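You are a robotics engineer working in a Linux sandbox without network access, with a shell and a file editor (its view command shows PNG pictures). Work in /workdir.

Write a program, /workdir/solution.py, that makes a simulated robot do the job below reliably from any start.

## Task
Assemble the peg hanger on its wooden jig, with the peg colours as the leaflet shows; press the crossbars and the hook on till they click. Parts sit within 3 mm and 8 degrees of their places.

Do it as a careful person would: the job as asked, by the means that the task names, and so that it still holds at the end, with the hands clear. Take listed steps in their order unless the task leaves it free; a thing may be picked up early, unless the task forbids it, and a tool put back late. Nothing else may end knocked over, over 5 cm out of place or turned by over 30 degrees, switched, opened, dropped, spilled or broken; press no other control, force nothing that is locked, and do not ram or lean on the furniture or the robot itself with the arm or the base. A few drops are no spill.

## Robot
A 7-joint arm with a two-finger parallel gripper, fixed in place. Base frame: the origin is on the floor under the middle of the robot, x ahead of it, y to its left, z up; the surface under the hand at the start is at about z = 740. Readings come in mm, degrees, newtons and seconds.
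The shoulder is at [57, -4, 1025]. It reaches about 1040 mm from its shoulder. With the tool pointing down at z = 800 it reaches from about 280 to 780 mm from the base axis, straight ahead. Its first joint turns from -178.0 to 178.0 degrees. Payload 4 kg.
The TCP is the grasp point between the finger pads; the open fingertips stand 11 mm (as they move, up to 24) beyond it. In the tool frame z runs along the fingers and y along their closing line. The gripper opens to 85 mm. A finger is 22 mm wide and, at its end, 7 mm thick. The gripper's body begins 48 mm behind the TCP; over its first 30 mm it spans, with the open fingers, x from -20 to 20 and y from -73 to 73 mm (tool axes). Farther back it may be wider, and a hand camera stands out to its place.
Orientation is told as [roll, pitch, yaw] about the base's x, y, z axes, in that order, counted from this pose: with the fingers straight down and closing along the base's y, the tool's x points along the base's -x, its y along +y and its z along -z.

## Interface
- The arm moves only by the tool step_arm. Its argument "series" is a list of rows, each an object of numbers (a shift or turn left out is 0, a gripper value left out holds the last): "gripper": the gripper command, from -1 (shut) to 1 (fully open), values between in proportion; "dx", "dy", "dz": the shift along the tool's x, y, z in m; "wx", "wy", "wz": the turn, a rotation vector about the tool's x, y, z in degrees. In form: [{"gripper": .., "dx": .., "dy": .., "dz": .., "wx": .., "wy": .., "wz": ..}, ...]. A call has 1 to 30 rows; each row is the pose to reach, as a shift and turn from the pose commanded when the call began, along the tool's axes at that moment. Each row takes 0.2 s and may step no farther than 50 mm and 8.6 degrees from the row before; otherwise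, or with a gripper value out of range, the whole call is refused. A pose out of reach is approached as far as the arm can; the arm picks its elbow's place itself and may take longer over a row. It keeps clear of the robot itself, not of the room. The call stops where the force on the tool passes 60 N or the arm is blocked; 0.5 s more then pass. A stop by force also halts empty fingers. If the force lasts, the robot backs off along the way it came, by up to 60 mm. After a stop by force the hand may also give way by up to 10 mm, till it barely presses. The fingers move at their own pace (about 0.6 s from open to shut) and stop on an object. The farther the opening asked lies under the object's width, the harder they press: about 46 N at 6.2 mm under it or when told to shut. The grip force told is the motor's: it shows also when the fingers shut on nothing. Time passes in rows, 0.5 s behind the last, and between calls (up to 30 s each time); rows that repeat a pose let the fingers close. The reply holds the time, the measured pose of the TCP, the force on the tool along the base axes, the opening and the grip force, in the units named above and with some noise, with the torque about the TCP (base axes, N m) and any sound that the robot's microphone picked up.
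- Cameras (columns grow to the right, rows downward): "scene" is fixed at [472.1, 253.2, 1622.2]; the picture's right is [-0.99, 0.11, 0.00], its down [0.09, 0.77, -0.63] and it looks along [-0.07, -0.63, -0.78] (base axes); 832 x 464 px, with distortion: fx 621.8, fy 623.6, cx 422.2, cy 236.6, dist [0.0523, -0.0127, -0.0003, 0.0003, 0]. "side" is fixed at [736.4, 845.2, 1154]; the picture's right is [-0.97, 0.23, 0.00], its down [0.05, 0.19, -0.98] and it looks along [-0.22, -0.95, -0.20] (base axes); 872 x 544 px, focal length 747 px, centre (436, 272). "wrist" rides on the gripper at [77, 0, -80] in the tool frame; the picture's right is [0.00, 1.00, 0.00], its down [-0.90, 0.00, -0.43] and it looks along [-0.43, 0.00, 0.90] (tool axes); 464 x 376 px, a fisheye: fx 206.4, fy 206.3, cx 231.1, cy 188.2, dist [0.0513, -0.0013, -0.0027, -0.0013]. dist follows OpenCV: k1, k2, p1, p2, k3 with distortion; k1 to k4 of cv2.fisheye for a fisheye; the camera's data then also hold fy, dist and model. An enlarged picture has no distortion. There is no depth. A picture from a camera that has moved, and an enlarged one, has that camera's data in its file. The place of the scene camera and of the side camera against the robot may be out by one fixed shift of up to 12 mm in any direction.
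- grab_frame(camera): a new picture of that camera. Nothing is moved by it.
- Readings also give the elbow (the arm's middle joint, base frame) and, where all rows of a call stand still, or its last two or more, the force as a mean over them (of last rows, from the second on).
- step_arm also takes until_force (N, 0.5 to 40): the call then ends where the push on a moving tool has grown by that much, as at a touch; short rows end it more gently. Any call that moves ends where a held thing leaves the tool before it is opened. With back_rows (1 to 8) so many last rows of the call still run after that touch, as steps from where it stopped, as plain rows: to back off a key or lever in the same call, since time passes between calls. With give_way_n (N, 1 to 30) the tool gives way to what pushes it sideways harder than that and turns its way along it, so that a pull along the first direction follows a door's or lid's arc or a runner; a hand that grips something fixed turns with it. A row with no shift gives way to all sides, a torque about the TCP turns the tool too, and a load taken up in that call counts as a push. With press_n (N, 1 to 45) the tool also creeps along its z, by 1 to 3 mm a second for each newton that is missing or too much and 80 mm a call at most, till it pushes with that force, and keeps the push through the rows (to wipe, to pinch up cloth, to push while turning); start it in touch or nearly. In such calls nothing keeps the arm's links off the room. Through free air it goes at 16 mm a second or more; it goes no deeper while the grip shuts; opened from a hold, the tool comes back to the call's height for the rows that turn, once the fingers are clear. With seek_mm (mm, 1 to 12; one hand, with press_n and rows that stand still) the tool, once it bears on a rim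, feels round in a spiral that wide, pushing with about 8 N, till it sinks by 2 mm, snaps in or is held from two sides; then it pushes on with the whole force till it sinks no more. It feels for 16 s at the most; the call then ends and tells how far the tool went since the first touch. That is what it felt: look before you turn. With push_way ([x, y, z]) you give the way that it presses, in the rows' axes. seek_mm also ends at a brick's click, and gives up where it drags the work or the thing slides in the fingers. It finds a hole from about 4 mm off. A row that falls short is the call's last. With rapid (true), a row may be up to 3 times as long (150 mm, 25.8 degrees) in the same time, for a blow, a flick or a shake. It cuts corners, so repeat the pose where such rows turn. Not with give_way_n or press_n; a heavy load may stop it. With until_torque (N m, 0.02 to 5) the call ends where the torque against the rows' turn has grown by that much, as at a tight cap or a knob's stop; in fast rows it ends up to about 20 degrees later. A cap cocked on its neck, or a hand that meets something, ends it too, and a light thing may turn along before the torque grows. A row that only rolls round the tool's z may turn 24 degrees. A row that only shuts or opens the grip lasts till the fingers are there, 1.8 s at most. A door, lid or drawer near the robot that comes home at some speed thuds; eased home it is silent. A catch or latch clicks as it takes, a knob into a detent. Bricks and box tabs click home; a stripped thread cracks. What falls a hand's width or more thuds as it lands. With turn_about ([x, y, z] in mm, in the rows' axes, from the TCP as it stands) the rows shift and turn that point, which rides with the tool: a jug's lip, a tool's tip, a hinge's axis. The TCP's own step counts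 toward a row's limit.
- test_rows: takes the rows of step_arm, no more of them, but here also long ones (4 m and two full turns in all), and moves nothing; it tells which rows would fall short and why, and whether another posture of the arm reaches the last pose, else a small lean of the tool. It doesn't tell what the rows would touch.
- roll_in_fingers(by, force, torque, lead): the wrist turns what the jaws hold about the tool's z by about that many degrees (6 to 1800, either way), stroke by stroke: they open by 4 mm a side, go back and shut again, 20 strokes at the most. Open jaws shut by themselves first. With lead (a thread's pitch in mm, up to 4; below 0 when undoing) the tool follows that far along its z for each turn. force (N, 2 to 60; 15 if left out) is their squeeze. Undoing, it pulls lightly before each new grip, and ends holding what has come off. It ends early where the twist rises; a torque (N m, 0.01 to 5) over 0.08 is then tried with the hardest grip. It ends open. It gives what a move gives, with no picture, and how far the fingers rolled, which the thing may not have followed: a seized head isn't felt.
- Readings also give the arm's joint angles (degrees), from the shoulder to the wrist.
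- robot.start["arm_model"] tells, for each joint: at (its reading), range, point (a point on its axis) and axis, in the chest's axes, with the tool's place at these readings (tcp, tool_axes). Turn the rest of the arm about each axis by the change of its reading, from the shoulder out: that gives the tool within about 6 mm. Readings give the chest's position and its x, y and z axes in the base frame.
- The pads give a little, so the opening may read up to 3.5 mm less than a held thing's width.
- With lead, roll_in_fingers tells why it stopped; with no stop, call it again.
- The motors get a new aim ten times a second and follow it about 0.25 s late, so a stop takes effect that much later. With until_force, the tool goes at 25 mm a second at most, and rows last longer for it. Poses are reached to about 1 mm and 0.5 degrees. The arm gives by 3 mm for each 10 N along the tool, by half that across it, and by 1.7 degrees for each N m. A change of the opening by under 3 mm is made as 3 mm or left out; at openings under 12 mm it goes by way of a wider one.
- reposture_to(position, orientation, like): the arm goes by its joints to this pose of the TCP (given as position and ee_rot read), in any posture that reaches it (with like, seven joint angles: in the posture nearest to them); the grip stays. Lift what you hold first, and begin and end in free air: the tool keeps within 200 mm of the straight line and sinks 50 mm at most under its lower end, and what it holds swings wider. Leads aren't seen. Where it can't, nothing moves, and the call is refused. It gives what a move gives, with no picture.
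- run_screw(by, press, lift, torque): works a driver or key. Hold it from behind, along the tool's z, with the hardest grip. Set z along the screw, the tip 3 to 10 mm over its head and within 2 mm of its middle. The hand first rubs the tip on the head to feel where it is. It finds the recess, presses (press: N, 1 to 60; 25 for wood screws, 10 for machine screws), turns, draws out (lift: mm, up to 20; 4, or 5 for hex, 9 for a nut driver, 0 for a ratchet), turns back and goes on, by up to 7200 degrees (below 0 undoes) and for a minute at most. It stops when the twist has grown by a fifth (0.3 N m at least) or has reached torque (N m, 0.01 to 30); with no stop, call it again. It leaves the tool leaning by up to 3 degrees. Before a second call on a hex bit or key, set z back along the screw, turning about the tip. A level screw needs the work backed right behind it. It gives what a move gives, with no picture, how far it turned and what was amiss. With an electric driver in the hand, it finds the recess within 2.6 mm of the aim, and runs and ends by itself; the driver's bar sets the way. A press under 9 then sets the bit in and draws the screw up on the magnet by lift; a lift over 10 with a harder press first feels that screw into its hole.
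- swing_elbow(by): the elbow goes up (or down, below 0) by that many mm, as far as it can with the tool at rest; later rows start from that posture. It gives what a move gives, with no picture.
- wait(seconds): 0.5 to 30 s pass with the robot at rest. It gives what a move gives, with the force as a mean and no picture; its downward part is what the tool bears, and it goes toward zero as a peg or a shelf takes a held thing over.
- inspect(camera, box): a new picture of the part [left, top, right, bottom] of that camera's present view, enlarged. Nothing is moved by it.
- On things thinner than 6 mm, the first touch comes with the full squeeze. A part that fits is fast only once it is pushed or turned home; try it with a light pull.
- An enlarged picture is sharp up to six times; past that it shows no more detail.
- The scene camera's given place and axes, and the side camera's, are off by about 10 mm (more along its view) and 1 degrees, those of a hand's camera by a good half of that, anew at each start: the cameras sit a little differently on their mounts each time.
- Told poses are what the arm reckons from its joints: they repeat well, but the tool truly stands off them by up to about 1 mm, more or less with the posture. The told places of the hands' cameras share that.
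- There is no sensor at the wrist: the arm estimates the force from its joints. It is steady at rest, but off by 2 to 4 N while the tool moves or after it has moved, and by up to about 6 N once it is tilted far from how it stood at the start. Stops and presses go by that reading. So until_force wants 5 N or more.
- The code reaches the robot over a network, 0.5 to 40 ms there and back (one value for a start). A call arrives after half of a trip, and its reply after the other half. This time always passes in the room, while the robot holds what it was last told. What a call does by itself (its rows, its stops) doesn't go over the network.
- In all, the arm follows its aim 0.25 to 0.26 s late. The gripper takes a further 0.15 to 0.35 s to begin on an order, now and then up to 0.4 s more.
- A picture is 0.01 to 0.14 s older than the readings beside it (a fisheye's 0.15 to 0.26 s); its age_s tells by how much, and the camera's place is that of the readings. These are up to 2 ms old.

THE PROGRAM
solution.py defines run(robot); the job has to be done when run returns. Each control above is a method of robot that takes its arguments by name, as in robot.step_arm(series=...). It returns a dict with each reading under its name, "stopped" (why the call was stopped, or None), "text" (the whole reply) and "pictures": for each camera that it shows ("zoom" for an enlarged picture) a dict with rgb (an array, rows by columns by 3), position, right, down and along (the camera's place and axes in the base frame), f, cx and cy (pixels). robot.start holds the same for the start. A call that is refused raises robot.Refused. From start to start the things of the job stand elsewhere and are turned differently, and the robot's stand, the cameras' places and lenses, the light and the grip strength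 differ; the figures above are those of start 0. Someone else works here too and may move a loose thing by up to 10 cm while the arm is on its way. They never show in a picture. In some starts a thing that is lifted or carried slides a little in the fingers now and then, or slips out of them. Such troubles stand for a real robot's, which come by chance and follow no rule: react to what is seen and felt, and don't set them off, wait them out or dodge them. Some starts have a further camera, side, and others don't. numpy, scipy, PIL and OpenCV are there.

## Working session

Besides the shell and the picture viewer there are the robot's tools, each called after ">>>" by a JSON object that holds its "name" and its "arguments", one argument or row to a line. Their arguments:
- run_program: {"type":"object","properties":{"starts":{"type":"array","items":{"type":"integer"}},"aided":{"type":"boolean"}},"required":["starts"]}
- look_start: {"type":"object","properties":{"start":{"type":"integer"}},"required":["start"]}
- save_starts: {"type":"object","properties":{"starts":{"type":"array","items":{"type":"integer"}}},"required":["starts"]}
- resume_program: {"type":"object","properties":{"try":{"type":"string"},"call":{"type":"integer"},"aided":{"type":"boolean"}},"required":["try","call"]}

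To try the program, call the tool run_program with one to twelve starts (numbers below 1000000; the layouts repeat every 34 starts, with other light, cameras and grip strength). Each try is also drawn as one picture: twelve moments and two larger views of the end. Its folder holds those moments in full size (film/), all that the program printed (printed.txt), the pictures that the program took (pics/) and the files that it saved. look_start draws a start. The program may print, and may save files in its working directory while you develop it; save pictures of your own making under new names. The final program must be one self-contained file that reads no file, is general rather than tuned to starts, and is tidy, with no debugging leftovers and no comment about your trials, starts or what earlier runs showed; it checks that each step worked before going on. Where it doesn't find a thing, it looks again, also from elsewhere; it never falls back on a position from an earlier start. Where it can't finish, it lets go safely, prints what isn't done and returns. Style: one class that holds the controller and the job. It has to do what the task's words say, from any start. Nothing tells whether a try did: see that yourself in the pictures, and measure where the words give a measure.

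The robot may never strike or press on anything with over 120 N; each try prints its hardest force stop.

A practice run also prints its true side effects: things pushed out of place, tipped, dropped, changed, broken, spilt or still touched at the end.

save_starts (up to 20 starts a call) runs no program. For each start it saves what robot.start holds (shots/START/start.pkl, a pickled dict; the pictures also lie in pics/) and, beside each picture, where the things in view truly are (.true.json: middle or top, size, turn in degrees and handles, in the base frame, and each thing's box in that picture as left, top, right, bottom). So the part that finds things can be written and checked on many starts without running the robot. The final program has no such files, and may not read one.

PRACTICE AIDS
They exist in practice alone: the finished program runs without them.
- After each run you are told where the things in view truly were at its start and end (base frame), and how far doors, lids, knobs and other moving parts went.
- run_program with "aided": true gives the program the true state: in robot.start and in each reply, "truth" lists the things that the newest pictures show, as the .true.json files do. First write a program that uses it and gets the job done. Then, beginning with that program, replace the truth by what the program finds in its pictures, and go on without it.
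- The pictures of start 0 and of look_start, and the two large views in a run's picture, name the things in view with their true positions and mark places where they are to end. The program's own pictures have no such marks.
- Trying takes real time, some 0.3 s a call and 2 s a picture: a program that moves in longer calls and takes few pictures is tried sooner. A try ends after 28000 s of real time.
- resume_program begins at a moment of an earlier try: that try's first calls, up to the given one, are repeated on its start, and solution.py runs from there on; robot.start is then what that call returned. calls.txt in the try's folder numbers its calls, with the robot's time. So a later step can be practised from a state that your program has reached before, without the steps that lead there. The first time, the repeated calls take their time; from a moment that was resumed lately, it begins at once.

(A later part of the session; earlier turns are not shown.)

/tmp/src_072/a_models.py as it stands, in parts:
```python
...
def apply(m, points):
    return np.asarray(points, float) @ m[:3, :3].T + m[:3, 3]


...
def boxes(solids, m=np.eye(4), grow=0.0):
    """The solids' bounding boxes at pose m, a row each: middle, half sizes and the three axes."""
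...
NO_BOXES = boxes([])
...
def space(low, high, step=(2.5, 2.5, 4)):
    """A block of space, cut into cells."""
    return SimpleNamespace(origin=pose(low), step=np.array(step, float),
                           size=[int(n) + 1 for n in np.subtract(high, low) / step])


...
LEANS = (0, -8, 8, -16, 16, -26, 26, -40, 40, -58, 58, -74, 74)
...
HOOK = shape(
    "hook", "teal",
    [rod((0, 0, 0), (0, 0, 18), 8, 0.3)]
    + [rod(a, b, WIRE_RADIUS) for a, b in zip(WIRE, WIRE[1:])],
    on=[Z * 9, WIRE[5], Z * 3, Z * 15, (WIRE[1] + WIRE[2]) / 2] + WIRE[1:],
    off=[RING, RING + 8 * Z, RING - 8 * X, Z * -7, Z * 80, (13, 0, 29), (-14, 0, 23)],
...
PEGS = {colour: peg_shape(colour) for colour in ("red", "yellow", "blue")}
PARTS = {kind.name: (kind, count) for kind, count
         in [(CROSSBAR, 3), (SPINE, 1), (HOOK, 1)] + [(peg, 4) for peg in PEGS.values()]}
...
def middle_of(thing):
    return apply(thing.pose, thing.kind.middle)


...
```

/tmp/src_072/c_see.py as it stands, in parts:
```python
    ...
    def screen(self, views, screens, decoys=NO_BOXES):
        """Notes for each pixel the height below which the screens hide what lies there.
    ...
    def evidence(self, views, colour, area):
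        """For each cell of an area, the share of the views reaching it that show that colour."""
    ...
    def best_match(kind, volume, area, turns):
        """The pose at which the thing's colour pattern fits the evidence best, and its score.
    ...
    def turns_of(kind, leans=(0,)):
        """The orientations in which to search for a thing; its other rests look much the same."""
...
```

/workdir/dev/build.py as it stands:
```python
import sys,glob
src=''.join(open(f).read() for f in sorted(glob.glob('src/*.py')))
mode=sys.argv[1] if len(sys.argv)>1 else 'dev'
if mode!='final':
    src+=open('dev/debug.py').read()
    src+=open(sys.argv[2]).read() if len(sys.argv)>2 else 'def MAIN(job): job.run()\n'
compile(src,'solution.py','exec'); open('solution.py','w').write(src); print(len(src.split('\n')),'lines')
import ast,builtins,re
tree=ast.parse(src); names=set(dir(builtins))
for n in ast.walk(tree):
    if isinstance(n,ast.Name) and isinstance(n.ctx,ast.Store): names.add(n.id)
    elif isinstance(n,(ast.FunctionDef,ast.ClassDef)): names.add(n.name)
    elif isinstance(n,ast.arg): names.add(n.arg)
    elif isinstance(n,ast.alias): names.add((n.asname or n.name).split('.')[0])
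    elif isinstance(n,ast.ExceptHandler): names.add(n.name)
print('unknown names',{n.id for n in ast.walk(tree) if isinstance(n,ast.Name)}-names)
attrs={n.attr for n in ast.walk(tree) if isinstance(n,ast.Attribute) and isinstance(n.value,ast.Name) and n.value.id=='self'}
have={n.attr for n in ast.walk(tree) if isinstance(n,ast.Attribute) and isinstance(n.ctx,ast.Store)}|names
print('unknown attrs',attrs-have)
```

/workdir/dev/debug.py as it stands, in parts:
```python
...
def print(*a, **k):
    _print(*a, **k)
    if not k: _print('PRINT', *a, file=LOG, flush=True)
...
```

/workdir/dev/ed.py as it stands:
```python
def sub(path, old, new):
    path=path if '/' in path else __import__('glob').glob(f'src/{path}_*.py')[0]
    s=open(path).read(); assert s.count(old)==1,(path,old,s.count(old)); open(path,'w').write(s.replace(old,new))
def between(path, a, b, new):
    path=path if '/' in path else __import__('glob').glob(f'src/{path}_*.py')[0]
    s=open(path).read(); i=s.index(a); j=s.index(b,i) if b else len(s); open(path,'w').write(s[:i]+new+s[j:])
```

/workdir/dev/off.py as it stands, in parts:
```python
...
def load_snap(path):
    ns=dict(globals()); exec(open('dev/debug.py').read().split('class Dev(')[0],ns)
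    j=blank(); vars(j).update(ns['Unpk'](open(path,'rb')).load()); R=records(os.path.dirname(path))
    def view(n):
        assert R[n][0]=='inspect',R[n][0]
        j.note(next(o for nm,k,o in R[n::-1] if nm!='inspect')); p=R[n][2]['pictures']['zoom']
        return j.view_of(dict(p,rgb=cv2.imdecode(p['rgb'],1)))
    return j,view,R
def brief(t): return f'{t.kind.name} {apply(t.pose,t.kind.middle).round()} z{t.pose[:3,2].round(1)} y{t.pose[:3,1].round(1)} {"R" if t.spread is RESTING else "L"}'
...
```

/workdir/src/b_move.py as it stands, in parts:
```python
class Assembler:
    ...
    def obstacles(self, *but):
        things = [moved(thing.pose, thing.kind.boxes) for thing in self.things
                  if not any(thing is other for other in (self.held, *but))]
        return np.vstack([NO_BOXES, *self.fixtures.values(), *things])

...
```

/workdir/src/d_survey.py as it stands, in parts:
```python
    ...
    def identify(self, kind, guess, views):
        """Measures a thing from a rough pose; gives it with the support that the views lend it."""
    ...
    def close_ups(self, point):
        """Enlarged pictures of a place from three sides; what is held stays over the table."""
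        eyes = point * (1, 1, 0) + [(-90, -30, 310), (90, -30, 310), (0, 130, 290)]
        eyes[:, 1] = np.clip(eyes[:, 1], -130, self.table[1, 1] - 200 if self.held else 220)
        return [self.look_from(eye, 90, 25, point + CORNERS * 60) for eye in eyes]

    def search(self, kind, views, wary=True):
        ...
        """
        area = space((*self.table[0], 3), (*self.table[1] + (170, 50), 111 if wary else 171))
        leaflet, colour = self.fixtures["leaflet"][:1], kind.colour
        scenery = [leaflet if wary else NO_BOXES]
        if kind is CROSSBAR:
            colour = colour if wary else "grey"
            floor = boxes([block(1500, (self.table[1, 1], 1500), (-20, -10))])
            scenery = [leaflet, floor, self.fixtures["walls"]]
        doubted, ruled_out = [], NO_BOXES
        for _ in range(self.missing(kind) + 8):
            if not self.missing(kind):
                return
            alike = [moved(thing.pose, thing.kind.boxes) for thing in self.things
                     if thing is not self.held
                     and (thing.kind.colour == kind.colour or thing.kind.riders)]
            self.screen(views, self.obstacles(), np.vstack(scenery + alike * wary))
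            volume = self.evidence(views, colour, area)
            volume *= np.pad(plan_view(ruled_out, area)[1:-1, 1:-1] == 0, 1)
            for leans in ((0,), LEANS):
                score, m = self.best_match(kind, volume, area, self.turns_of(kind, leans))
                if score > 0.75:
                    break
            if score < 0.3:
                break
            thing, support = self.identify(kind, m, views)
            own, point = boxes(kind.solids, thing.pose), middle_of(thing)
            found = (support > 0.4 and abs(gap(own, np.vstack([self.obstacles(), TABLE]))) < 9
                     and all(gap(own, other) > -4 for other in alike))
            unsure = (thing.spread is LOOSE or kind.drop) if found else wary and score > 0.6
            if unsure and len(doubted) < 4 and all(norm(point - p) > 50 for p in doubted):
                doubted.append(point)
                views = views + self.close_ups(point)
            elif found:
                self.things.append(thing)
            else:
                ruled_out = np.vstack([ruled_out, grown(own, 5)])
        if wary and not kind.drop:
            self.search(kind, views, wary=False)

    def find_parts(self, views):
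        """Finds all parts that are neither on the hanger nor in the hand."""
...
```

View /workdir/v/a.png

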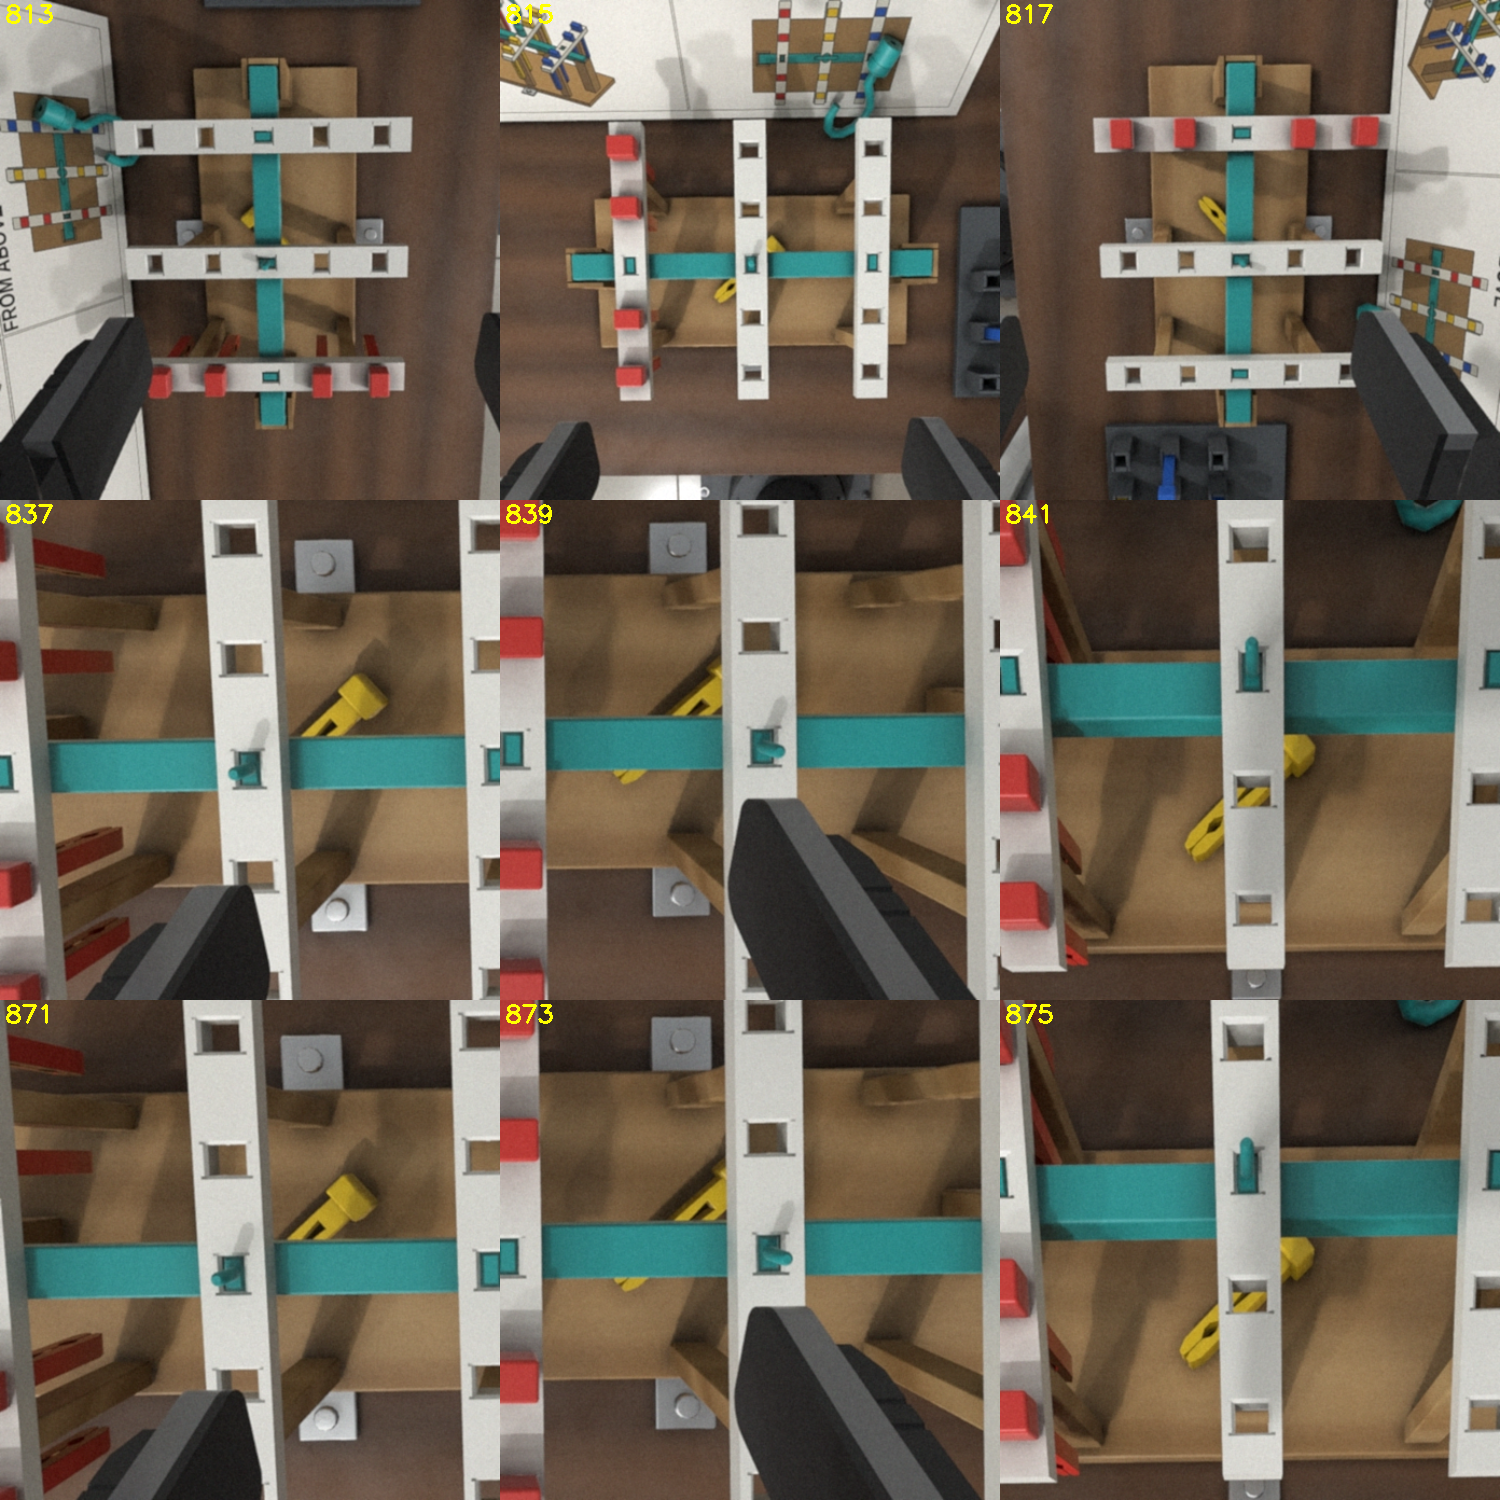

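```bash
cd /workdir; ls runs/076_start422/snap*; sed -n 2985,3010p runs/076_start422/log.txt | cut -c1-150; cat > /tmp/t1.py <<'E'
exec(open('dev/off.py').read())
snaps=sorted(glob.glob('runs/076_start422/snap*'),key=lambda s:int(s.split('snap')[-1][:-4]))
s=[x for x in snaps if int(x.split('snap')[-1][:-4])<=817][-1]; print(s)
j,view,R=load_snap(s)
V=[view(n) for n in range(819,836,2)]; C=[view(n) for n in (837,839,841)]
kind=PEGS['yellow']
j.things=[t for t in j.things if t.seated]
print([brief(t) for t in j.things])
area=space((-100,-100,3),(100,100,111))
for views in (V,V+C):
    j.screen(views,j.obstacles(),j.fixtures['leaflet'][:1])
    vol=j.evidence(views,'yellow',area)
    for leans in ((0,),LEANS):
        sc,m=j.best_match(kind,vol,area,j.turns_of(kind,leans)); print(sc,apply(m,kind.middle).round(),m[:3,2].round(1))
    print((vol[2,26:54,26:54]*9.9).astype(int))
E
python /tmp/t1.py
```

```text
runs/076_start422/snap1016.pkl
runs/076_start422/snap1037.pkl
runs/076_start422/snap139.pkl
runs/076_start422/snap140.pkl
runs/076_start422/snap206.pkl
runs/076_start422/snap222.pkl
runs/076_start422/snap242.pkl
runs/076_start422/snap260.pkl
runs/076_start422/snap269.pkl
runs/076_start422/snap336.pkl
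runs/076_start422/snap397.pkl
runs/076_start422/snap42.pkl
runs/076_start422/snap466.pkl
runs/076_start422/snap484.pkl
runs/076_start422/snap49.pkl
runs/076_start422/snap506.pkl
runs/076_start422/snap515.pkl
runs/076_start422/snap600.pkl
runs/076_start422/snap608.pkl
runs/076_start422/snap639.pkl
runs/076_start422/snap652.pkl
runs/076_start422/snap67.pkl
runs/076_start422/snap671.pkl
runs/076_start422/snap690.pkl
runs/076_start422/snap694.pkl
runs/076_start422/snap725.pkl
runs/076_start422/snap734.pkl
runs/076_start422/snap766.pkl
runs/076_start422/snap78.pkl
runs/076_start422/snap800.pkl
runs/076_start422/snap810.pkl
runs/076_start422/snap899.pkl
runs/076_start422/snap920.pkl
runs/076_start422/snap938.pkl
runs/076_start422/snap957.pkl
runs/076_start422/snap979.pkl
runs/076_start422/snap998.pkl
#835  fit2365 yellow peg v9 sup 0.00 [-184.8 89.9 6][-0 -0 -0] d [0 0 0] [-0 0 0]
#835  fit2366 blue peg v9 sup 0.00 [-184.8 89.9 6][-0 -0 -0] d [0 0 0] [-0 0 0]
#835  fit2367 yellow peg v9 sup 0.37 [-23.4 -23.9 14.8][-84.4 37.3 -38.5] d [3.8 -1.1 0.9] [-1.9 0.9 -3.5]
#835  fit2368 yellow peg v9 sup 0.68 [-24.3 -23.6 12.9][-33.9 81.1 28] d [3.3 -1.3 0.8] [-3 -4.4 -5]
#835  fit2369 yellow peg v9 sup 0.55 [-22.8 -25.2 11][-60.6 60 -3.6] d [3.7 -1.8 -0.3] [0.1 -3.7 -2.1]
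#835  fit2370 yellow peg v9 sup 0.65 [-23.3 -24.7 13.9][-98.6 2 -72.2] d [3.8 -1.7 -0] [-1.9 0.8 -3.1]
#835  fit2371 yellow peg v9 sup 0.50 [27.6 21.2 15.3][84.5 -38.4 -37.8] d [5.3 0.4 1] [-1.1 0.9 -3.7]
#835  fit2372 yellow peg v9 sup 0.41 [26.3 20 14.6][103.4 34 -100.3] d [4 -0.7 0.6] [-4.9 -1.8 -3.9]
#835  fit2373 yellow peg v9 sup 0.30 [-23 -22.1 13][-30.3 83.1 31.9] d [1.4 1.4 0] [-0 -0 0.1]
#836  step9 g85 [-89.1 13.2 208.5] psi 90 lean 20 err [0.1 0.5 -0] 0.3 F [0 -1 0] op 85.3  
#838  step8 g85 [90.6 4.3 204.7] psi 90 lean 25 err [-0.2 0.7 -0.2] 0.1 F [0 -1 0] op 85.3  
#840  step8 g85 [0.7 182.1 192.5] psi 90 lean 15 err [-0.1 0.7 -0.2] 0.2 F [2 -2 -1] op 85.3  
#841  fit2374 yellow peg v12 sup 0.20 [-19.5 -16.3 1.1][-3 4 33.8] d [-0.9 1.4 -0] [-3.9 3 3.8]
#841  fit2375 yellow peg v12 sup 0.18 [-19.6 -16.9 1.1][1.8 3.5 124.3] d [-1.1 -0.4 0.1] [-1.7 2.7 4.4]
#841  fit2376 yellow peg v12 sup 0.21 [-18.6 -17.4 -3][-1 4.2 76.8] d [-0.1 -0.1 -4.1] [-3.1 2.6 1.8]
#841  fit2377 yellow peg v12 sup 0.21 [-20.5 -18.6 -0.2][-5.8 5.5 -15] d [0.1 -0.3 -1.5] [-5 6.2 -0]
#841  fit2378 yellow peg v12 sup 0.23 [-18.9 -11.2 67.4][166.2 55 -0] d [-1 1.6 0.5] [-4.8 -1.3 6.6]
#841  fit2379 yellow peg v12 sup 0.25 [-20.4 -9.6 69.8][81.6 151.9 -7.8] d [-1 1.3 3.2] [-8.2 -3.9 3.5]
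#841  fit2380 yellow peg v12 sup 0.06 [40.5 30.4 9.4][-43 -87 103.3] d [-1.9 1 0.7] [-4.6 5.8 13.3]
#841  fit2381 yellow peg v12 sup 0.12 [43.2 30.1 7.8][97.5 30.3 -110] d [0.5 1 -1.7] [-5.4 3.6 12.5]
#841  fit2382 yellow peg v12 sup 0.08 [39.1 29.1 9.7][-84.2 -76 132] d [-3.3 -0.3 0.7] [-2.7 6.3 13.1]
#841  fit2383 yellow peg v12 sup 0.10 [40.6 28.8 7.5][-7.6 -84.1 69.4] d [-2.1 0.3 0.3] [-6.8 7.4 11.8]
#841  fit2384 yellow peg v12 sup 0.04 [-11.7 -13.3 15.9][45.2 101.5 95.2] d [-3.7 -1 0] [-1.5 0.5 16.1]
#841  fit2385 yellow peg v12 sup 0.12 [-10 -7 23][-27.1 102.9 28.2] d [-0.6 2 0.6] [-1.7 13.8 9.1]
#841  fit2386 yellow peg v12 sup 0.08 [40.8 32.4 13][100.5 37.4 -105.9] d [-1.3 0.6 0] [0 -0 3.2]
#841  fit2387 yellow peg v12 sup 0.11 [-13.7 28.3 98.9][0.4 172.1 -41.4] d [2.4 -0.2 -1] [-9 -3 0.2]
runs/076_start422/snap810.pkl
['crossbar [75 0 84] z[0 0 1] y[1 -0 0] R', 'crossbar [0 0 84] z[0 0 1] y[-1 0 0] R', 'spine [0 0 84] z[0 0 1] y[0 1 0] R', 'red peg [75 -68 64] z[0 0 1] y[0 1 0] R', 'crossbar [-75 0 84] z[0 0 1] y[-1 0 0] R', 'red peg [75 -33 64] z[0 0 1] y[0 1 0] R', 'red peg [75 33 64] z[0 0 1] y[0 1 0] R', 'red peg [75 68 64] z[0 0 1] y[0 1 0] R']
0.8327499 [-3 -0 14] [0.7 0.7 0]
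0.8327499 [-3 -0 14] [0.7 0.7 0]
[[0 0 0 0 0 0 0 0 0 0 0 0 0 0 0 0 0 0 0 0 0 0 0 0 0 0 0 0]
 [0 0 0 0 0 0 0 0 0 0 0 0 0 0 0 0 0 0 0 0 0 0 0 0 0 0 0 0]
 [0 0 0 0 0 0 0 0 0 0 0 0 0 0 0 0 0 0 0 0 0 0 0 0 0 0 0 0]
 [0 0 0 0 0 0 0 0 0 0 0 0 0 0 0 0 0 0 0 0 0 0 0 0 0 0 0 0]
 [0 0 0 0 0 0 1 5 6 5 0 0 0 0 0 0 0 0 0 0 0 0 0 0 0 0 0 0]
 [0 0 0 0 0 0 3 6 6 6 6 1 0 0 0 0 0 0 0 0 0 0 0 0 0 0 0 0]
 [0 0 0 0 1 4 6 6 6 6 6 6 0 0 0 0 0 0 0 0 0 0 0 0 0 0 0 0]
 [0 0 0 0 4 6 6 6 6 6 6 6 3 0 0 0 0 0 0 0 0 0 0 0 0 0 0 0]
 [0 0 0 0 6 6 6 6 6 6 6 6 6 1 0 0 0 0 0 0 0 0 0 0 0 0 0 0]
 [0 0 0 0 4 6 6 6 6 6 6 6 6 6 0 0 0 0 0 0 0 0 0 0 0 0 0 0]
 [0 0 0 0 0 5 6 6 6 6 6 6 6 6 0 1 0 0 0 0 0 0 0 0 0 0 0 0]
 [0 0 0 0 0 0 4 4 5 6 6 6 6 6 0 6 5 0 0 0 0 0 0 0 0 0 0 0]
 [0 0 0 0 0 0 0 0 0 3 6 6 6 6 0 7 7 7 2 1 0 0 0 0 0 0 0 0]
 [0 0 0 0 0 0 0 0 0 0 3 8 9 9 9 9 9 9 9 4 2 0 0 0 0 0 0 0]
 [0 0 0 0 0 0 0 0 0 0 0 0 8 9 9 9 9 9 9 9 3 0 0 0 0 0 0 0]
 [0 0 0 0 0 0 0 0 0 0 0 0 0 7 9 9 9 9 9 9 8 2 0 0 0 0 0 0]
 [0 0 0 0 0 0 0 0 0 0 0 0 0 0 6 9 9 9 9 9 6 6 1 0 0 0 0 0]
 [0 0 0 0 0 0 0 0 0 0 0 0 0 0 0 5 9 9 9 9 7 6 6 2 0 0 0 0]
 [0 0 0 0 0 0 0 0 0 0 0 0 0 0 0 0 3 9 9 9 8 6 6 6 3 0 0 0]
 [0 0 0 0 0 0 0 0 0 0 0 0 0 0 0 0 0 4 9 9 9 6 6 6 6 3 0 0]
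 [0 0 0 0 0 0 0 0 0 0 0 0 0 0 0 0 0 0 2 8 9 6 6 6 6 6 0 0]
 [0 0 0 0 0 0 0 0 0 0 0 0 0 0 0 0 0 0 0 0 7 6 6 6 6 6 3 0]
 [0 0 0 0 0 0 0 0 0 0 0 0 0 0 0 0 0 0 0 0 0 6 6 6 6 6 4 0]
 [0 0 0 0 0 0 0 0 0 0 0 0 0 0 0 0 0 0 0 0 0 0 4 6 6 5 0 0]
 [0 0 0 0 0 0 0 0 0 0 0 0 0 0 0 0 0 0 0 0 0 0 0 0 0 0 0 0]
 [0 0 0 0 0 0 0 0 0 0 0 0 0 0 0 0 0 0 0 0 0 0 0 0 0 0 0 0]
 [0 0 0 0 0 0 0 0 0 0 0 0 0 0 0 0 0 0 0 0 0 0 0 0 0 0 0 0]
 [0 0 0 0 0 0 0 0 0 0 0 0 0 0 0 0 0 0 0 0 0 0 0 0 0 0 0 0]]
0.9559105 [-3 -0 14] [0.7 0.7 0]
0.9559105 [-3 -0 14] [0.7 0.7 0]
[[0 0 0 0 0 0 0 0 0 0 0 0 0 0 0 0 0 0 0 0 0 0 0 0 0 0 0 0]
 [0 0 0 0 0 0 0 0 0 0 0 0 0 0 0 0 0 0 0 0 0 0 0 0 0 0 0 0]
 [0 0 0 0 0 0 0 0 0 0 0 0 0 0 0 0 0 0 0 0 0 0 0 0 0 0 0 0]
 [0 0 0 0 0 0 0 0 3 0 0 0 0 0 0 0 0 0 0 0 0 0 0 0 0 0 0 0]
 [0 0 0 0 0 0 1 9 9 8 3 0 0 0 0 0 0 0 0 0 0 0 0 0 0 0 0 0]
 [0 0 0 0 0 1 7 9 9 9 7 3 0 0 0 0 0 0 0 0 0 0 0 0 0 0 0 0]
 [0 0 0 0 3 7 9 9 9 9 8 6 0 0 0 0 0 0 0 0 0 0 0 0 0 0 0 0]
 [0 0 0 0 8 9 9 9 9 9 9 6 2 0 0 0 0 0 0 0 0 0 0 0 0 0 0 0]
 [0 0 0 0 9 9 9 9 9 9 9 9 6 1 0 0 0 0 0 0 0 0 0 0 0 0 0 0]
 [0 0 0 0 2 8 9 9 9 9 9 9 9 8 2 0 0 0 0 0 0 0 0 0 0 0 0 0]
 [0 0 0 0 0 3 7 9 9 9 9 9 9 9 9 3 0 0 0 0 0 0 0 0 0 0 0 0]
 [0 0 0 0 0 0 2 2 4 9 9 9 9 9 9 9 6 0 0 0 0 0 0 0 0 0 0 0]
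 [0 0 0 0 0 0 0 0 0 2 8 9 8 9 9 9 9 6 1 1 0 0 0 0 0 0 0 0]
 [0 0 0 0 0 0 0 0 0 0 3 8 9 9 9 9 9 9 9 4 2 0 0 0 0 0 0 0]
 [0 0 0 0 0 0 0 0 0 0 0 0 8 9 9 9 9 9 9 9 3 0 0 0 0 0 0 0]
 [0 0 0 0 0 0 0 0 0 0 0 0 0 7 9 9 9 9 9 9 8 4 0 0 0 0 0 0]
 [0 0 0 0 0 0 0 0 0 0 0 0 0 0 6 9 9 9 9 9 8 9 6 0 0 0 0 0]
 [0 0 0 0 0 0 0 0 0 0 0 0 0 0 0 5 9 9 9 9 8 9 9 6 1 0 0 0]
 [0 0 0 0 0 0 0 0 0 0 0 0 0 0 0 0 3 9 9 9 8 9 9 9 7 1 0 0]
 [0 0 0 0 0 0 0 0 0 0 0 0 0 0 0 0 0 4 9 9 9 9 9 9 9 7 0 0]
 [0 0 0 0 0 0 0 0 0 0 0 0 0 0 0 0 0 0 2 8 9 9 9 9 9 9 4 0]
 [0 0 0 0 0 0 0 0 0 0 0 0 0 0 0 0 0 0 0 0 7 9 9 9 9 9 7 0]
 [0 0 0 0 0 0 0 0 0 0 0 0 0 0 0 0 0 0 0 0 0 6 9 9 9 9 8 0]
 [0 0 0 0 0 0 0 0 0 0 0 0 0 0 0 0 0 0 0 0 0 0 5 9 9 6 0 0]
 [0 0 0 0 0 0 0 0 0 0 0 0 0 0 0 0 0 0 0 0 0 0 0 0 1 0 0 0]
 [0 0 0 0 0 0 0 0 0 0 0 0 0 0 0 0 0 0 0 0 0 0 0 0 0 0 0 0]
 [0 0 0 0 0 0 0 0 0 0 0 0 0 0 0 0 0 0 0 0 0 0 0 0 0 0 0 0]
 [0 0 0 0 0 0 0 0 0 0 0 0 0 0 0 0 0 0 0 0 0 0 0 0 0 0 0 0]]
```

```bash
cd /workdir; cat > /tmp/t1.py <<'E'
exec(open('dev/off.py').read())
j,view,R=load_snap('runs/076_start422/snap810.pkl')
V=[view(n) for n in range(819,836,2)]; C=[view(n) for n in (837,839,841)]
kind=PEGS['yellow']; j.held=None
PARTS['hook']=HOOK,0
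j.close_ups=lambda p:(print('closeups',p.round()),C)[1]
bm=j.best_match
def best(kind,vol,area,turns):
    sc,m=bm(kind,vol,area,turns); print(kind.name,len(turns),(vol>0.55).sum(),sc,None if m is None else (apply(m,kind.middle).round(),m[:3,2].round(1))); return sc,m
j.best_match=best
idf=j.identify
def ident(kind,m,views):
    t,s=idf(kind,m,views); print('   ',brief(t),s); return t,s
j.identify=ident
j.find_parts(V)
print([brief(t) for t in j.things if not t.seated])
E
python /tmp/t1.py
```

```text
yellow peg 216 1794 0.8181628 (array([-2, -1, 14]), array([0.7, 0.7, 0]))
    yellow peg [1 -2 15] z[0.8 0.6 0.1] y[-0.6 0.8 -0.1] L 0.6760259312694212
closeups [1 -2 15]
yellow peg 216 1562 0.96391684 (array([-17, -16, 34]), array([0, 0, 1]))
    yellow peg [-18 -14 37] z[0.1 -0.1 -1] y[0.8 0.6 -0] L 0.24671793968920422
yellow peg 216 952 0.8109541 (array([17, 9, 14]), array([-0.9, -0.4, 0]))
    yellow peg [17 10 12] z[-0.8 -0.6 0.1] y[0.6 -0.8 0] L 0.12394110564974387
yellow peg 216 215 0.44691503 (array([10, -10, 46]), array([0, 0, 1]))
yellow peg 1944 215 0.6193794 (array([-14, 13, 71]), array([-0, -0.3, -1]))
    yellow peg [-12 13 70] z[0 -0.5 -0.9] y[0 0.9 -0.5] L 0.11338579221385905
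closeups [-12 13 70]
yellow peg 216 273 0.6879611 (array([10, -10, 46]), array([0, 0, 1]))
yellow peg 1944 273 0.6879611 (array([10, -10, 46]), array([0, 0, 1]))
    yellow peg [8 -5 47] z[0.1 -0.2 1] y[0.4 0.9 0.1] L 0.10053233502087822
yellow peg 216 167 0.15291363 (array([17, 27, 49]), array([-0.9, -0.4, 0.1]))
yellow peg 1944 167 0.62443167 (array([-16, 13, 71]), array([-0, -0.3, -1]))
    yellow peg [-14 14 70] z[-0 -0.5 -0.9] y[0 0.9 -0.5] L 0.19876678854439161
yellow peg 216 26 -1.0 None
yellow peg 1944 26 0.22364028 (array([-249, 84, 26]), array([0.9, 0, 0.3]))
['blue peg [-305 50 39] z[-0 0 1] y[0 1 -0] R', 'yellow peg [-305 90 39] z[-0 0 1] y[0 1 -0] R', 'yellow peg [-265 10 39] z[-0 0 1] y[0 1 -0] R', 'blue peg [-265 90 39] z[-0 0 1] y[0 1 -0] R', 'blue peg [-225 10 39] z[-0 0 1] y[0 1 -0] R', 'yellow peg [-225 90 39] z[-0 0 1] y[0 1 -0] R', 'blue peg [-185 50 39] z[-0 0 1] y[0 1 -0] R']
```

```bash
cd /workdir; cat > /tmp/e1.py <<'E'
exec(open('dev/ed.py').read())
sub('d','''        doubted, ruled_out = [], NO_BOXES
''','''        doubted, guesses, ruled_out = [], [], NO_BOXES
''')
sub('d','''            thing, support = self.identify(kind, m, views)
            own, point = boxes(kind.solids, thing.pose), middle_of(thing)
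''','''            thing, support = max((self.identify(kind, guess, views) for guess in guesses + [m]),
                                 key=lambda result: result[1])
            own, point, guesses = boxes(kind.solids, thing.pose), middle_of(thing), []
''')
sub('d','''                doubted.append(point)
                views = views + self.close_ups(point)
''','''                doubted.append(point)
                views, guesses = views + self.close_ups(point), [thing.pose]
''')
E
python /tmp/e1.py; python /tmp/t1.py; grep -h "PICK hook" runs/07[56]*/log.txt runs/06*/log.txt | cut -c1-170 | awk '{$1="";print}' | grep -v -- "-> \[-\?0 -\?0 88" | sed 's/site.*cost/cost/' | head -70
```

```text
yellow peg 216 1794 0.8181628 (array([-2, -1, 14]), array([0.7, 0.7, 0]))
    yellow peg [1 -2 15] z[0.8 0.6 0.1] y[-0.6 0.8 -0.1] L 0.6760259312694212
closeups [1 -2 15]
yellow peg 216 1562 0.96391684 (array([-17, -16, 34]), array([0, 0, 1]))
    yellow peg [4 -0 13] z[-0.8 -0.7 0] y[-0 -0 -1] R 0.5860719703756724
    yellow peg [-18 -14 37] z[0.1 -0.1 -1] y[0.8 0.6 -0] L 0.24671793968920422
['blue peg [-305 50 39] z[-0 0 1] y[0 1 -0] R', 'yellow peg [-305 90 39] z[-0 0 1] y[0 1 -0] R', 'yellow peg [-265 10 39] z[-0 0 1] y[0 1 -0] R', 'blue peg [-265 90 39] z[-0 0 1] y[0 1 -0] R', 'blue peg [-225 10 39] z[-0 0 1] y[0 1 -0] R', 'yellow peg [-225 90 39] z[-0 0 1] y[0 1 -0] R', 'blue peg [-185 50 39] z[-0 0 1] y[0 1 -0] R', 'yellow peg [4 -0 13] z[-0.8 -0.7 0] y[-0 -0 -1] R']
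 PICK hook [-134 28.2 9.5][-16.1 -124.9 114.4] cost 82 -> [311.9 107.9 9.5][-0 -132.7 121.6]
 PICK hook [310.6 108.1 9.5][-1.7 132 -120.9] cost 60 -> [-230.2 -76.9 9.5][-31 -115.6 106]
 PICK hook [-229.9 -77 9.5][-31.6 -115.2 105.6] cost 5 -> [216.1 51.9 9.5][-72.9 72.9 -66.8]
 PICK hook [216.2 52.2 9.5][-73 72.9 -66.8] cost 26 -> [251.9 52.1 -0][0 0 120]
 PICK hook [-133.7 48.5 9.5][-16.3 -124.8 114.3] cost 83 -> [292.1 56.1 9.5][-95 -0 -0]
 PICK hook [291.5 58 9.5][-95 0.5 -0.5] cost 50 -> [-290.2 -76.9 9.5][-31 -115.6 106]
 PICK hook [-289.2 -77.4 9.5][-31.5 -115.3 105.6] cost 12 -> [221 54 9.5][-85.3 49.3 -45.1]
 PICK hook [221 54.2 9.5][-85.3 49.4 -45.3] cost 32 -> [251.9 72.1 -0][0 0 120]
 PICK hook [-50.4 -101.2 8.6][-82.7 20.6 -17.6] cost 82 -> [347.9 132.1 9.5][-72.9 -72.9 66.8]
 PICK hook [-74.3 -98.7 9][-78.6 39.8 -34.9] cost 74 -> [347.9 132.1 9.5][-72.9 -72.9 66.8]
 PICK hook [348 132.3 9.5][-72.5 -73.6 67.4] cost 33 -> [251.9 72.1 -0][0 0 120]
 PICK hook [-123.9 91.5 9.5][-87 44.8 -41.1] cost 75 -> [191.9 12.1 -0][0 0 120]
 PICK hook [-361.3 -4.6 8.6][-19.9 110.3 -101.4] cost 75 -> [251.9 52.1 -0][0 0 150]
 PICK hook [249.9 36.8 9.5][-53 97.3 -89.2] cost 0 -> [269.8 83.1 9.5][-31 -115.6 106]
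 PICK hook [269.5 82.8 9.5][-30.9 -115.7 106] cost 26 -> [251.9 52.1 -0][0 0 120]
 PICK hook [-17.4 93.3 9.5][-91.9 -28.1 25.8] cost 34 -> [229.8 83.1 9.5][-31 -115.6 106]
 PICK hook [230.4 81.9 9.5][-31.4 -115.3 105.7] cost 1 -> [216.1 11.9 9.5][-72.9 72.9 -66.8]
 PICK hook [216.5 11.4 9.5][-72.8 73.1 -67] cost 26 -> [251.9 12.1 -0][0 0 120]
 PICK hook [-377.5 -164.6 9.5][-32.6 114.5 -105] cost 57 -> [269.8 103.1 9.5][-31 -115.6 106]
 PICK hook [269.7 103.5 9.5][-30.7 -115.8 106.1] cost 26 -> [251.9 72.1 -0][0 0 120]
 PICK hook [289.2 89.8 9.5][-46.4 -103.6 94.9] cost 35 -> [251.9 72.1 -0][0 0 120]
 PICK hook [-403.7 16.8 9.5][-38.1 110.4 -101.2] cost 74 -> [216.1 51.9 9.5][-72.9 72.9 -66.8]
 PICK hook [216.3 52.2 9.5][-73 72.9 -66.8] cost 26 -> [251.9 52.1 -0][0 0 120]
 PICK hook [-123.5 91.6 9.5][-87.1 44.6 -40.9] cost 73 -> [191.9 12.1 -0][0 0 120]
 PICK hook [-340.7 -1.3 9.2][-39.3 103.2 -103.1] cost 88 -> [251.9 52.1 -0][0 0 120]
 PICK hook [235.2 22.4 9.5][-16.7 124.5 -114.1] cost 0 -> [216.1 51.9 9.5][-72.9 72.9 -66.8]
 PICK hook [216.1 51.5 9.5][-72.9 73 -66.9] cost 26 -> [251.9 52.1 -0][0 0 120]
 PICK hook [-364.6 8 9.5][-95 0.6 -0.5] cost 65 -> [216.1 71.9 9.5][-72.9 72.9 -66.8]
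 PICK hook [216.3 70.7 9.5][-73 72.9 -66.8] cost 26 -> [251.9 72.1 -0][0 0 120]
 PICK hook [102 29.6 11.5][0.5 -11.6 47.2] cost 115 -> [-127.9 132 -0][0 0 0]
 PICK hook [102.7 30.4 8][-0 0 -130.9] cost 116 -> [-128.1 132 -0][0 0 180]
 PICK hook [76.1 33.8 17.5][-65.5 -83.3 76.4] cost 96 -> [-386 103 9.5][-31 115.6 -106]
 PICK hook [-383.4 105.5 9.5][-28 117.6 -107.8] cost 59 -> [216.1 71.9 9.5][-72.9 72.9 -66.8]
 PICK hook [215.8 72.4 9.5][-72.8 73.1 -67] cost 26 -> [251.9 72.1 -0][0 0 120]
 PICK hook [-247.4 -49.2 15.5][-86.3 -46.9 43] cost 102 -> [234.2 40.9 9.5][-92.6 24.8 -22.7]
 PICK hook [235.6 40.4 9.5][-92.6 24.8 -22.7] cost 31 -> [251.9 72.1 -0][0 0 120]
 PICK hook [-70.3 80 9.5][-85.9 -47.9 43.9] cost 41 -> [311.9 87.9 9.5][-0 -132.7 121.6]
 PICK hook [311 100.2 9.5][-5.6 -130.2 119.3] cost 0 -> [216.1 31.9 9.5][-72.9 72.9 -66.8]
 PICK hook [216.3 31.8 9.5][-72.9 73 -66.9] cost 26 -> [251.9 32.1 -0][0 0 120]
 PICK hook [205 41 9.5][-68.5 79.4 -72.7] cost 26 -> [251.9 32.1 -0][0 0 120]
 PICK hook [8.9 -81.4 9.5][-71.3 75.4 -69.1] cost 58 -> [-299 -166 9.5][-85.3 49.3 -45.1]
 PICK hook [10.4 -95.3 9.5][-76.6 67.1 -61.5] cost 60 -> [-299 -166 9.5][-85.3 49.3 -45.1]
 PICK hook [-85.1 91.8 9.5][-90.7 -32.9 30.2] cost 31 -> [347.9 132.1 9.5][-72.9 -72.9 66.8]
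 PICK hook [348.9 130.7 9.5][-73.5 -72.1 66.1] cost 29 -> [251.9 72.1 -0][0 0 120]
 PICK hook [-334.3 -58.4 9.5][-92.2 -26.7 24.5] cost 69 -> [283.1 54.2 9.5][-85.3 -49.3 45.1]
 PICK hook [282.6 55 9.5][-85.4 -49.2 45.1] cost 37 -> [251.9 72.1 -0][0 0 120]
 PICK hook [-403.5 17.3 9.5][-38 110.5 -101.2] cost 74 -> [216.1 51.9 9.5][-72.9 72.9 -66.8]
 PICK hook [-397.3 17.4 9.5][-34 113.5 -104] cost 80 -> [283.1 34.2 9.5][-85.3 -49.3 45.1]
 PICK hook [283.3 34.2 9.5][-85.3 -49.3 45.2] cost 37 -> [251.9 52.1 -0][0 0 120]
 PICK hook [-247.3 -49.2 15.5][-86.3 -46.9 43] cost 103 -> [234.2 40.9 9.5][-92.6 24.8 -22.7]
 PICK hook [-247 -46 15.5][-85.8 -48.2 44.1] cost 87 -> [216.1 71.9 9.5][-72.9 72.9 -66.8]
 PICK hook [216.3 72.2 9.5][-72.9 73 -66.9] cost 30 -> [251.9 72.1 -0][0 0 120]
 PICK hook [-85.1 91.7 9.5][-90.7 -33.1 30.4] cost 31 -> [347.9 132.1 9.5][-72.9 -72.9 66.8]
 PICK hook [348.3 132.5 9.5][-73 -72.9 66.8] cost 29 -> [251.9 72.1 -0][0 0 120]
 PICK hook [-314.6 -6.2 15.5][-62.1 87.5 -80.2] cost 40 -> [221 54 9.5][-85.3 49.3 -45.1]
 PICK hook [-20.7 62.1 17.5][93.4 -20.5 -18.8] cost 99 -> [-243.9 -87.9 9.5][72.9 72.9 66.8]
 PICK hook [-246.1 -89.1 9.5][73.1 72.7 66.6] cost 9 -> [220.9 54.2 9.5][55 95.3 87.3]
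 PICK hook [221.5 53.4 9.5][55.1 95.3 87.3] cost 29 -> [252.1 71.9 -0][0 0 -60]
 PICK hook [-22.6 78.5 9.5][-94.9 -4.5 4.1] cost 54 -> [312.1 76.1 9.5][-95 -0 -0]
 PICK hook [312.1 76.3 9.5][-95 -0.2 0.2] cost 41 -> [251.9 72.1 -0][0 0 120]
 PICK hook [-265.4 -131.7 9.5][-8.1 129 -118.2] cost 36 -> [216.1 51.9 9.5][-72.9 72.9 -66.8]
 PICK hook [215.4 51.8 9.5][-72.9 73 -66.9] cost 26 -> [252 52.1 -0][0 0 90]
 PICK hook [-140.2 -37.2 9.5][-15.1 125.4 -114.9] cost 79 -> [227.9 112.1 9.5][-72.9 -72.9 66.8]
 PICK hook [228.1 113.6 9.5][-71.5 -75.1 68.8] cost 6 -> [216.1 11.9 9.5][-72.9 72.9 -66.8]
 PICK hook [216.4 11.7 9.5][-73 72.8 -66.7] cost 27 -> [252 12.1 -0][0 0 90]
 PICK hook [-64.9 138.4 9.5][-60 89.9 -82.4] cost 44 -> [347.9 112.1 9.5][-72.9 -72.9 66.8]
 PICK hook [348.1 111.7 9.5][-72.9 -73 66.9] cost 36 -> [251.9 72.1 -0][0 0 120]
 PICK hook [-185.3 131.8 9.5][-90 -35.7 32.8] cost 3 -> [216.1 31.9 9.5][-72.9 72.9 -66.8]
 PICK hook [215.4 30.8 9.5][-73 72.9 -66.8] cost 26 -> [251.9 32.1 -0][0 0 120]
 PICK hook [-112.6 154.2 9.5][-6.9 129.6 -118.7] cost 24 -> [194.2 40.9 9.5][-92.6 24.8 -22.7]
```

```bash
cd /workdir; awk 'length>100' src/*.py; python dev/build.py final; python -m pyflakes solution.py 2>&1 | head; python -c "import ast;ast.parse(open('solution.py').read())"; wc -l solution.py; rm -rf /tmp/src_077; cp -r src /tmp/src_077; cp solution.py /tmp/final_077.py
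```

```text
1919 lines
unknown names set()
unknown attrs set()
python3.13: No module named pyflakes
1918 solution.py
```

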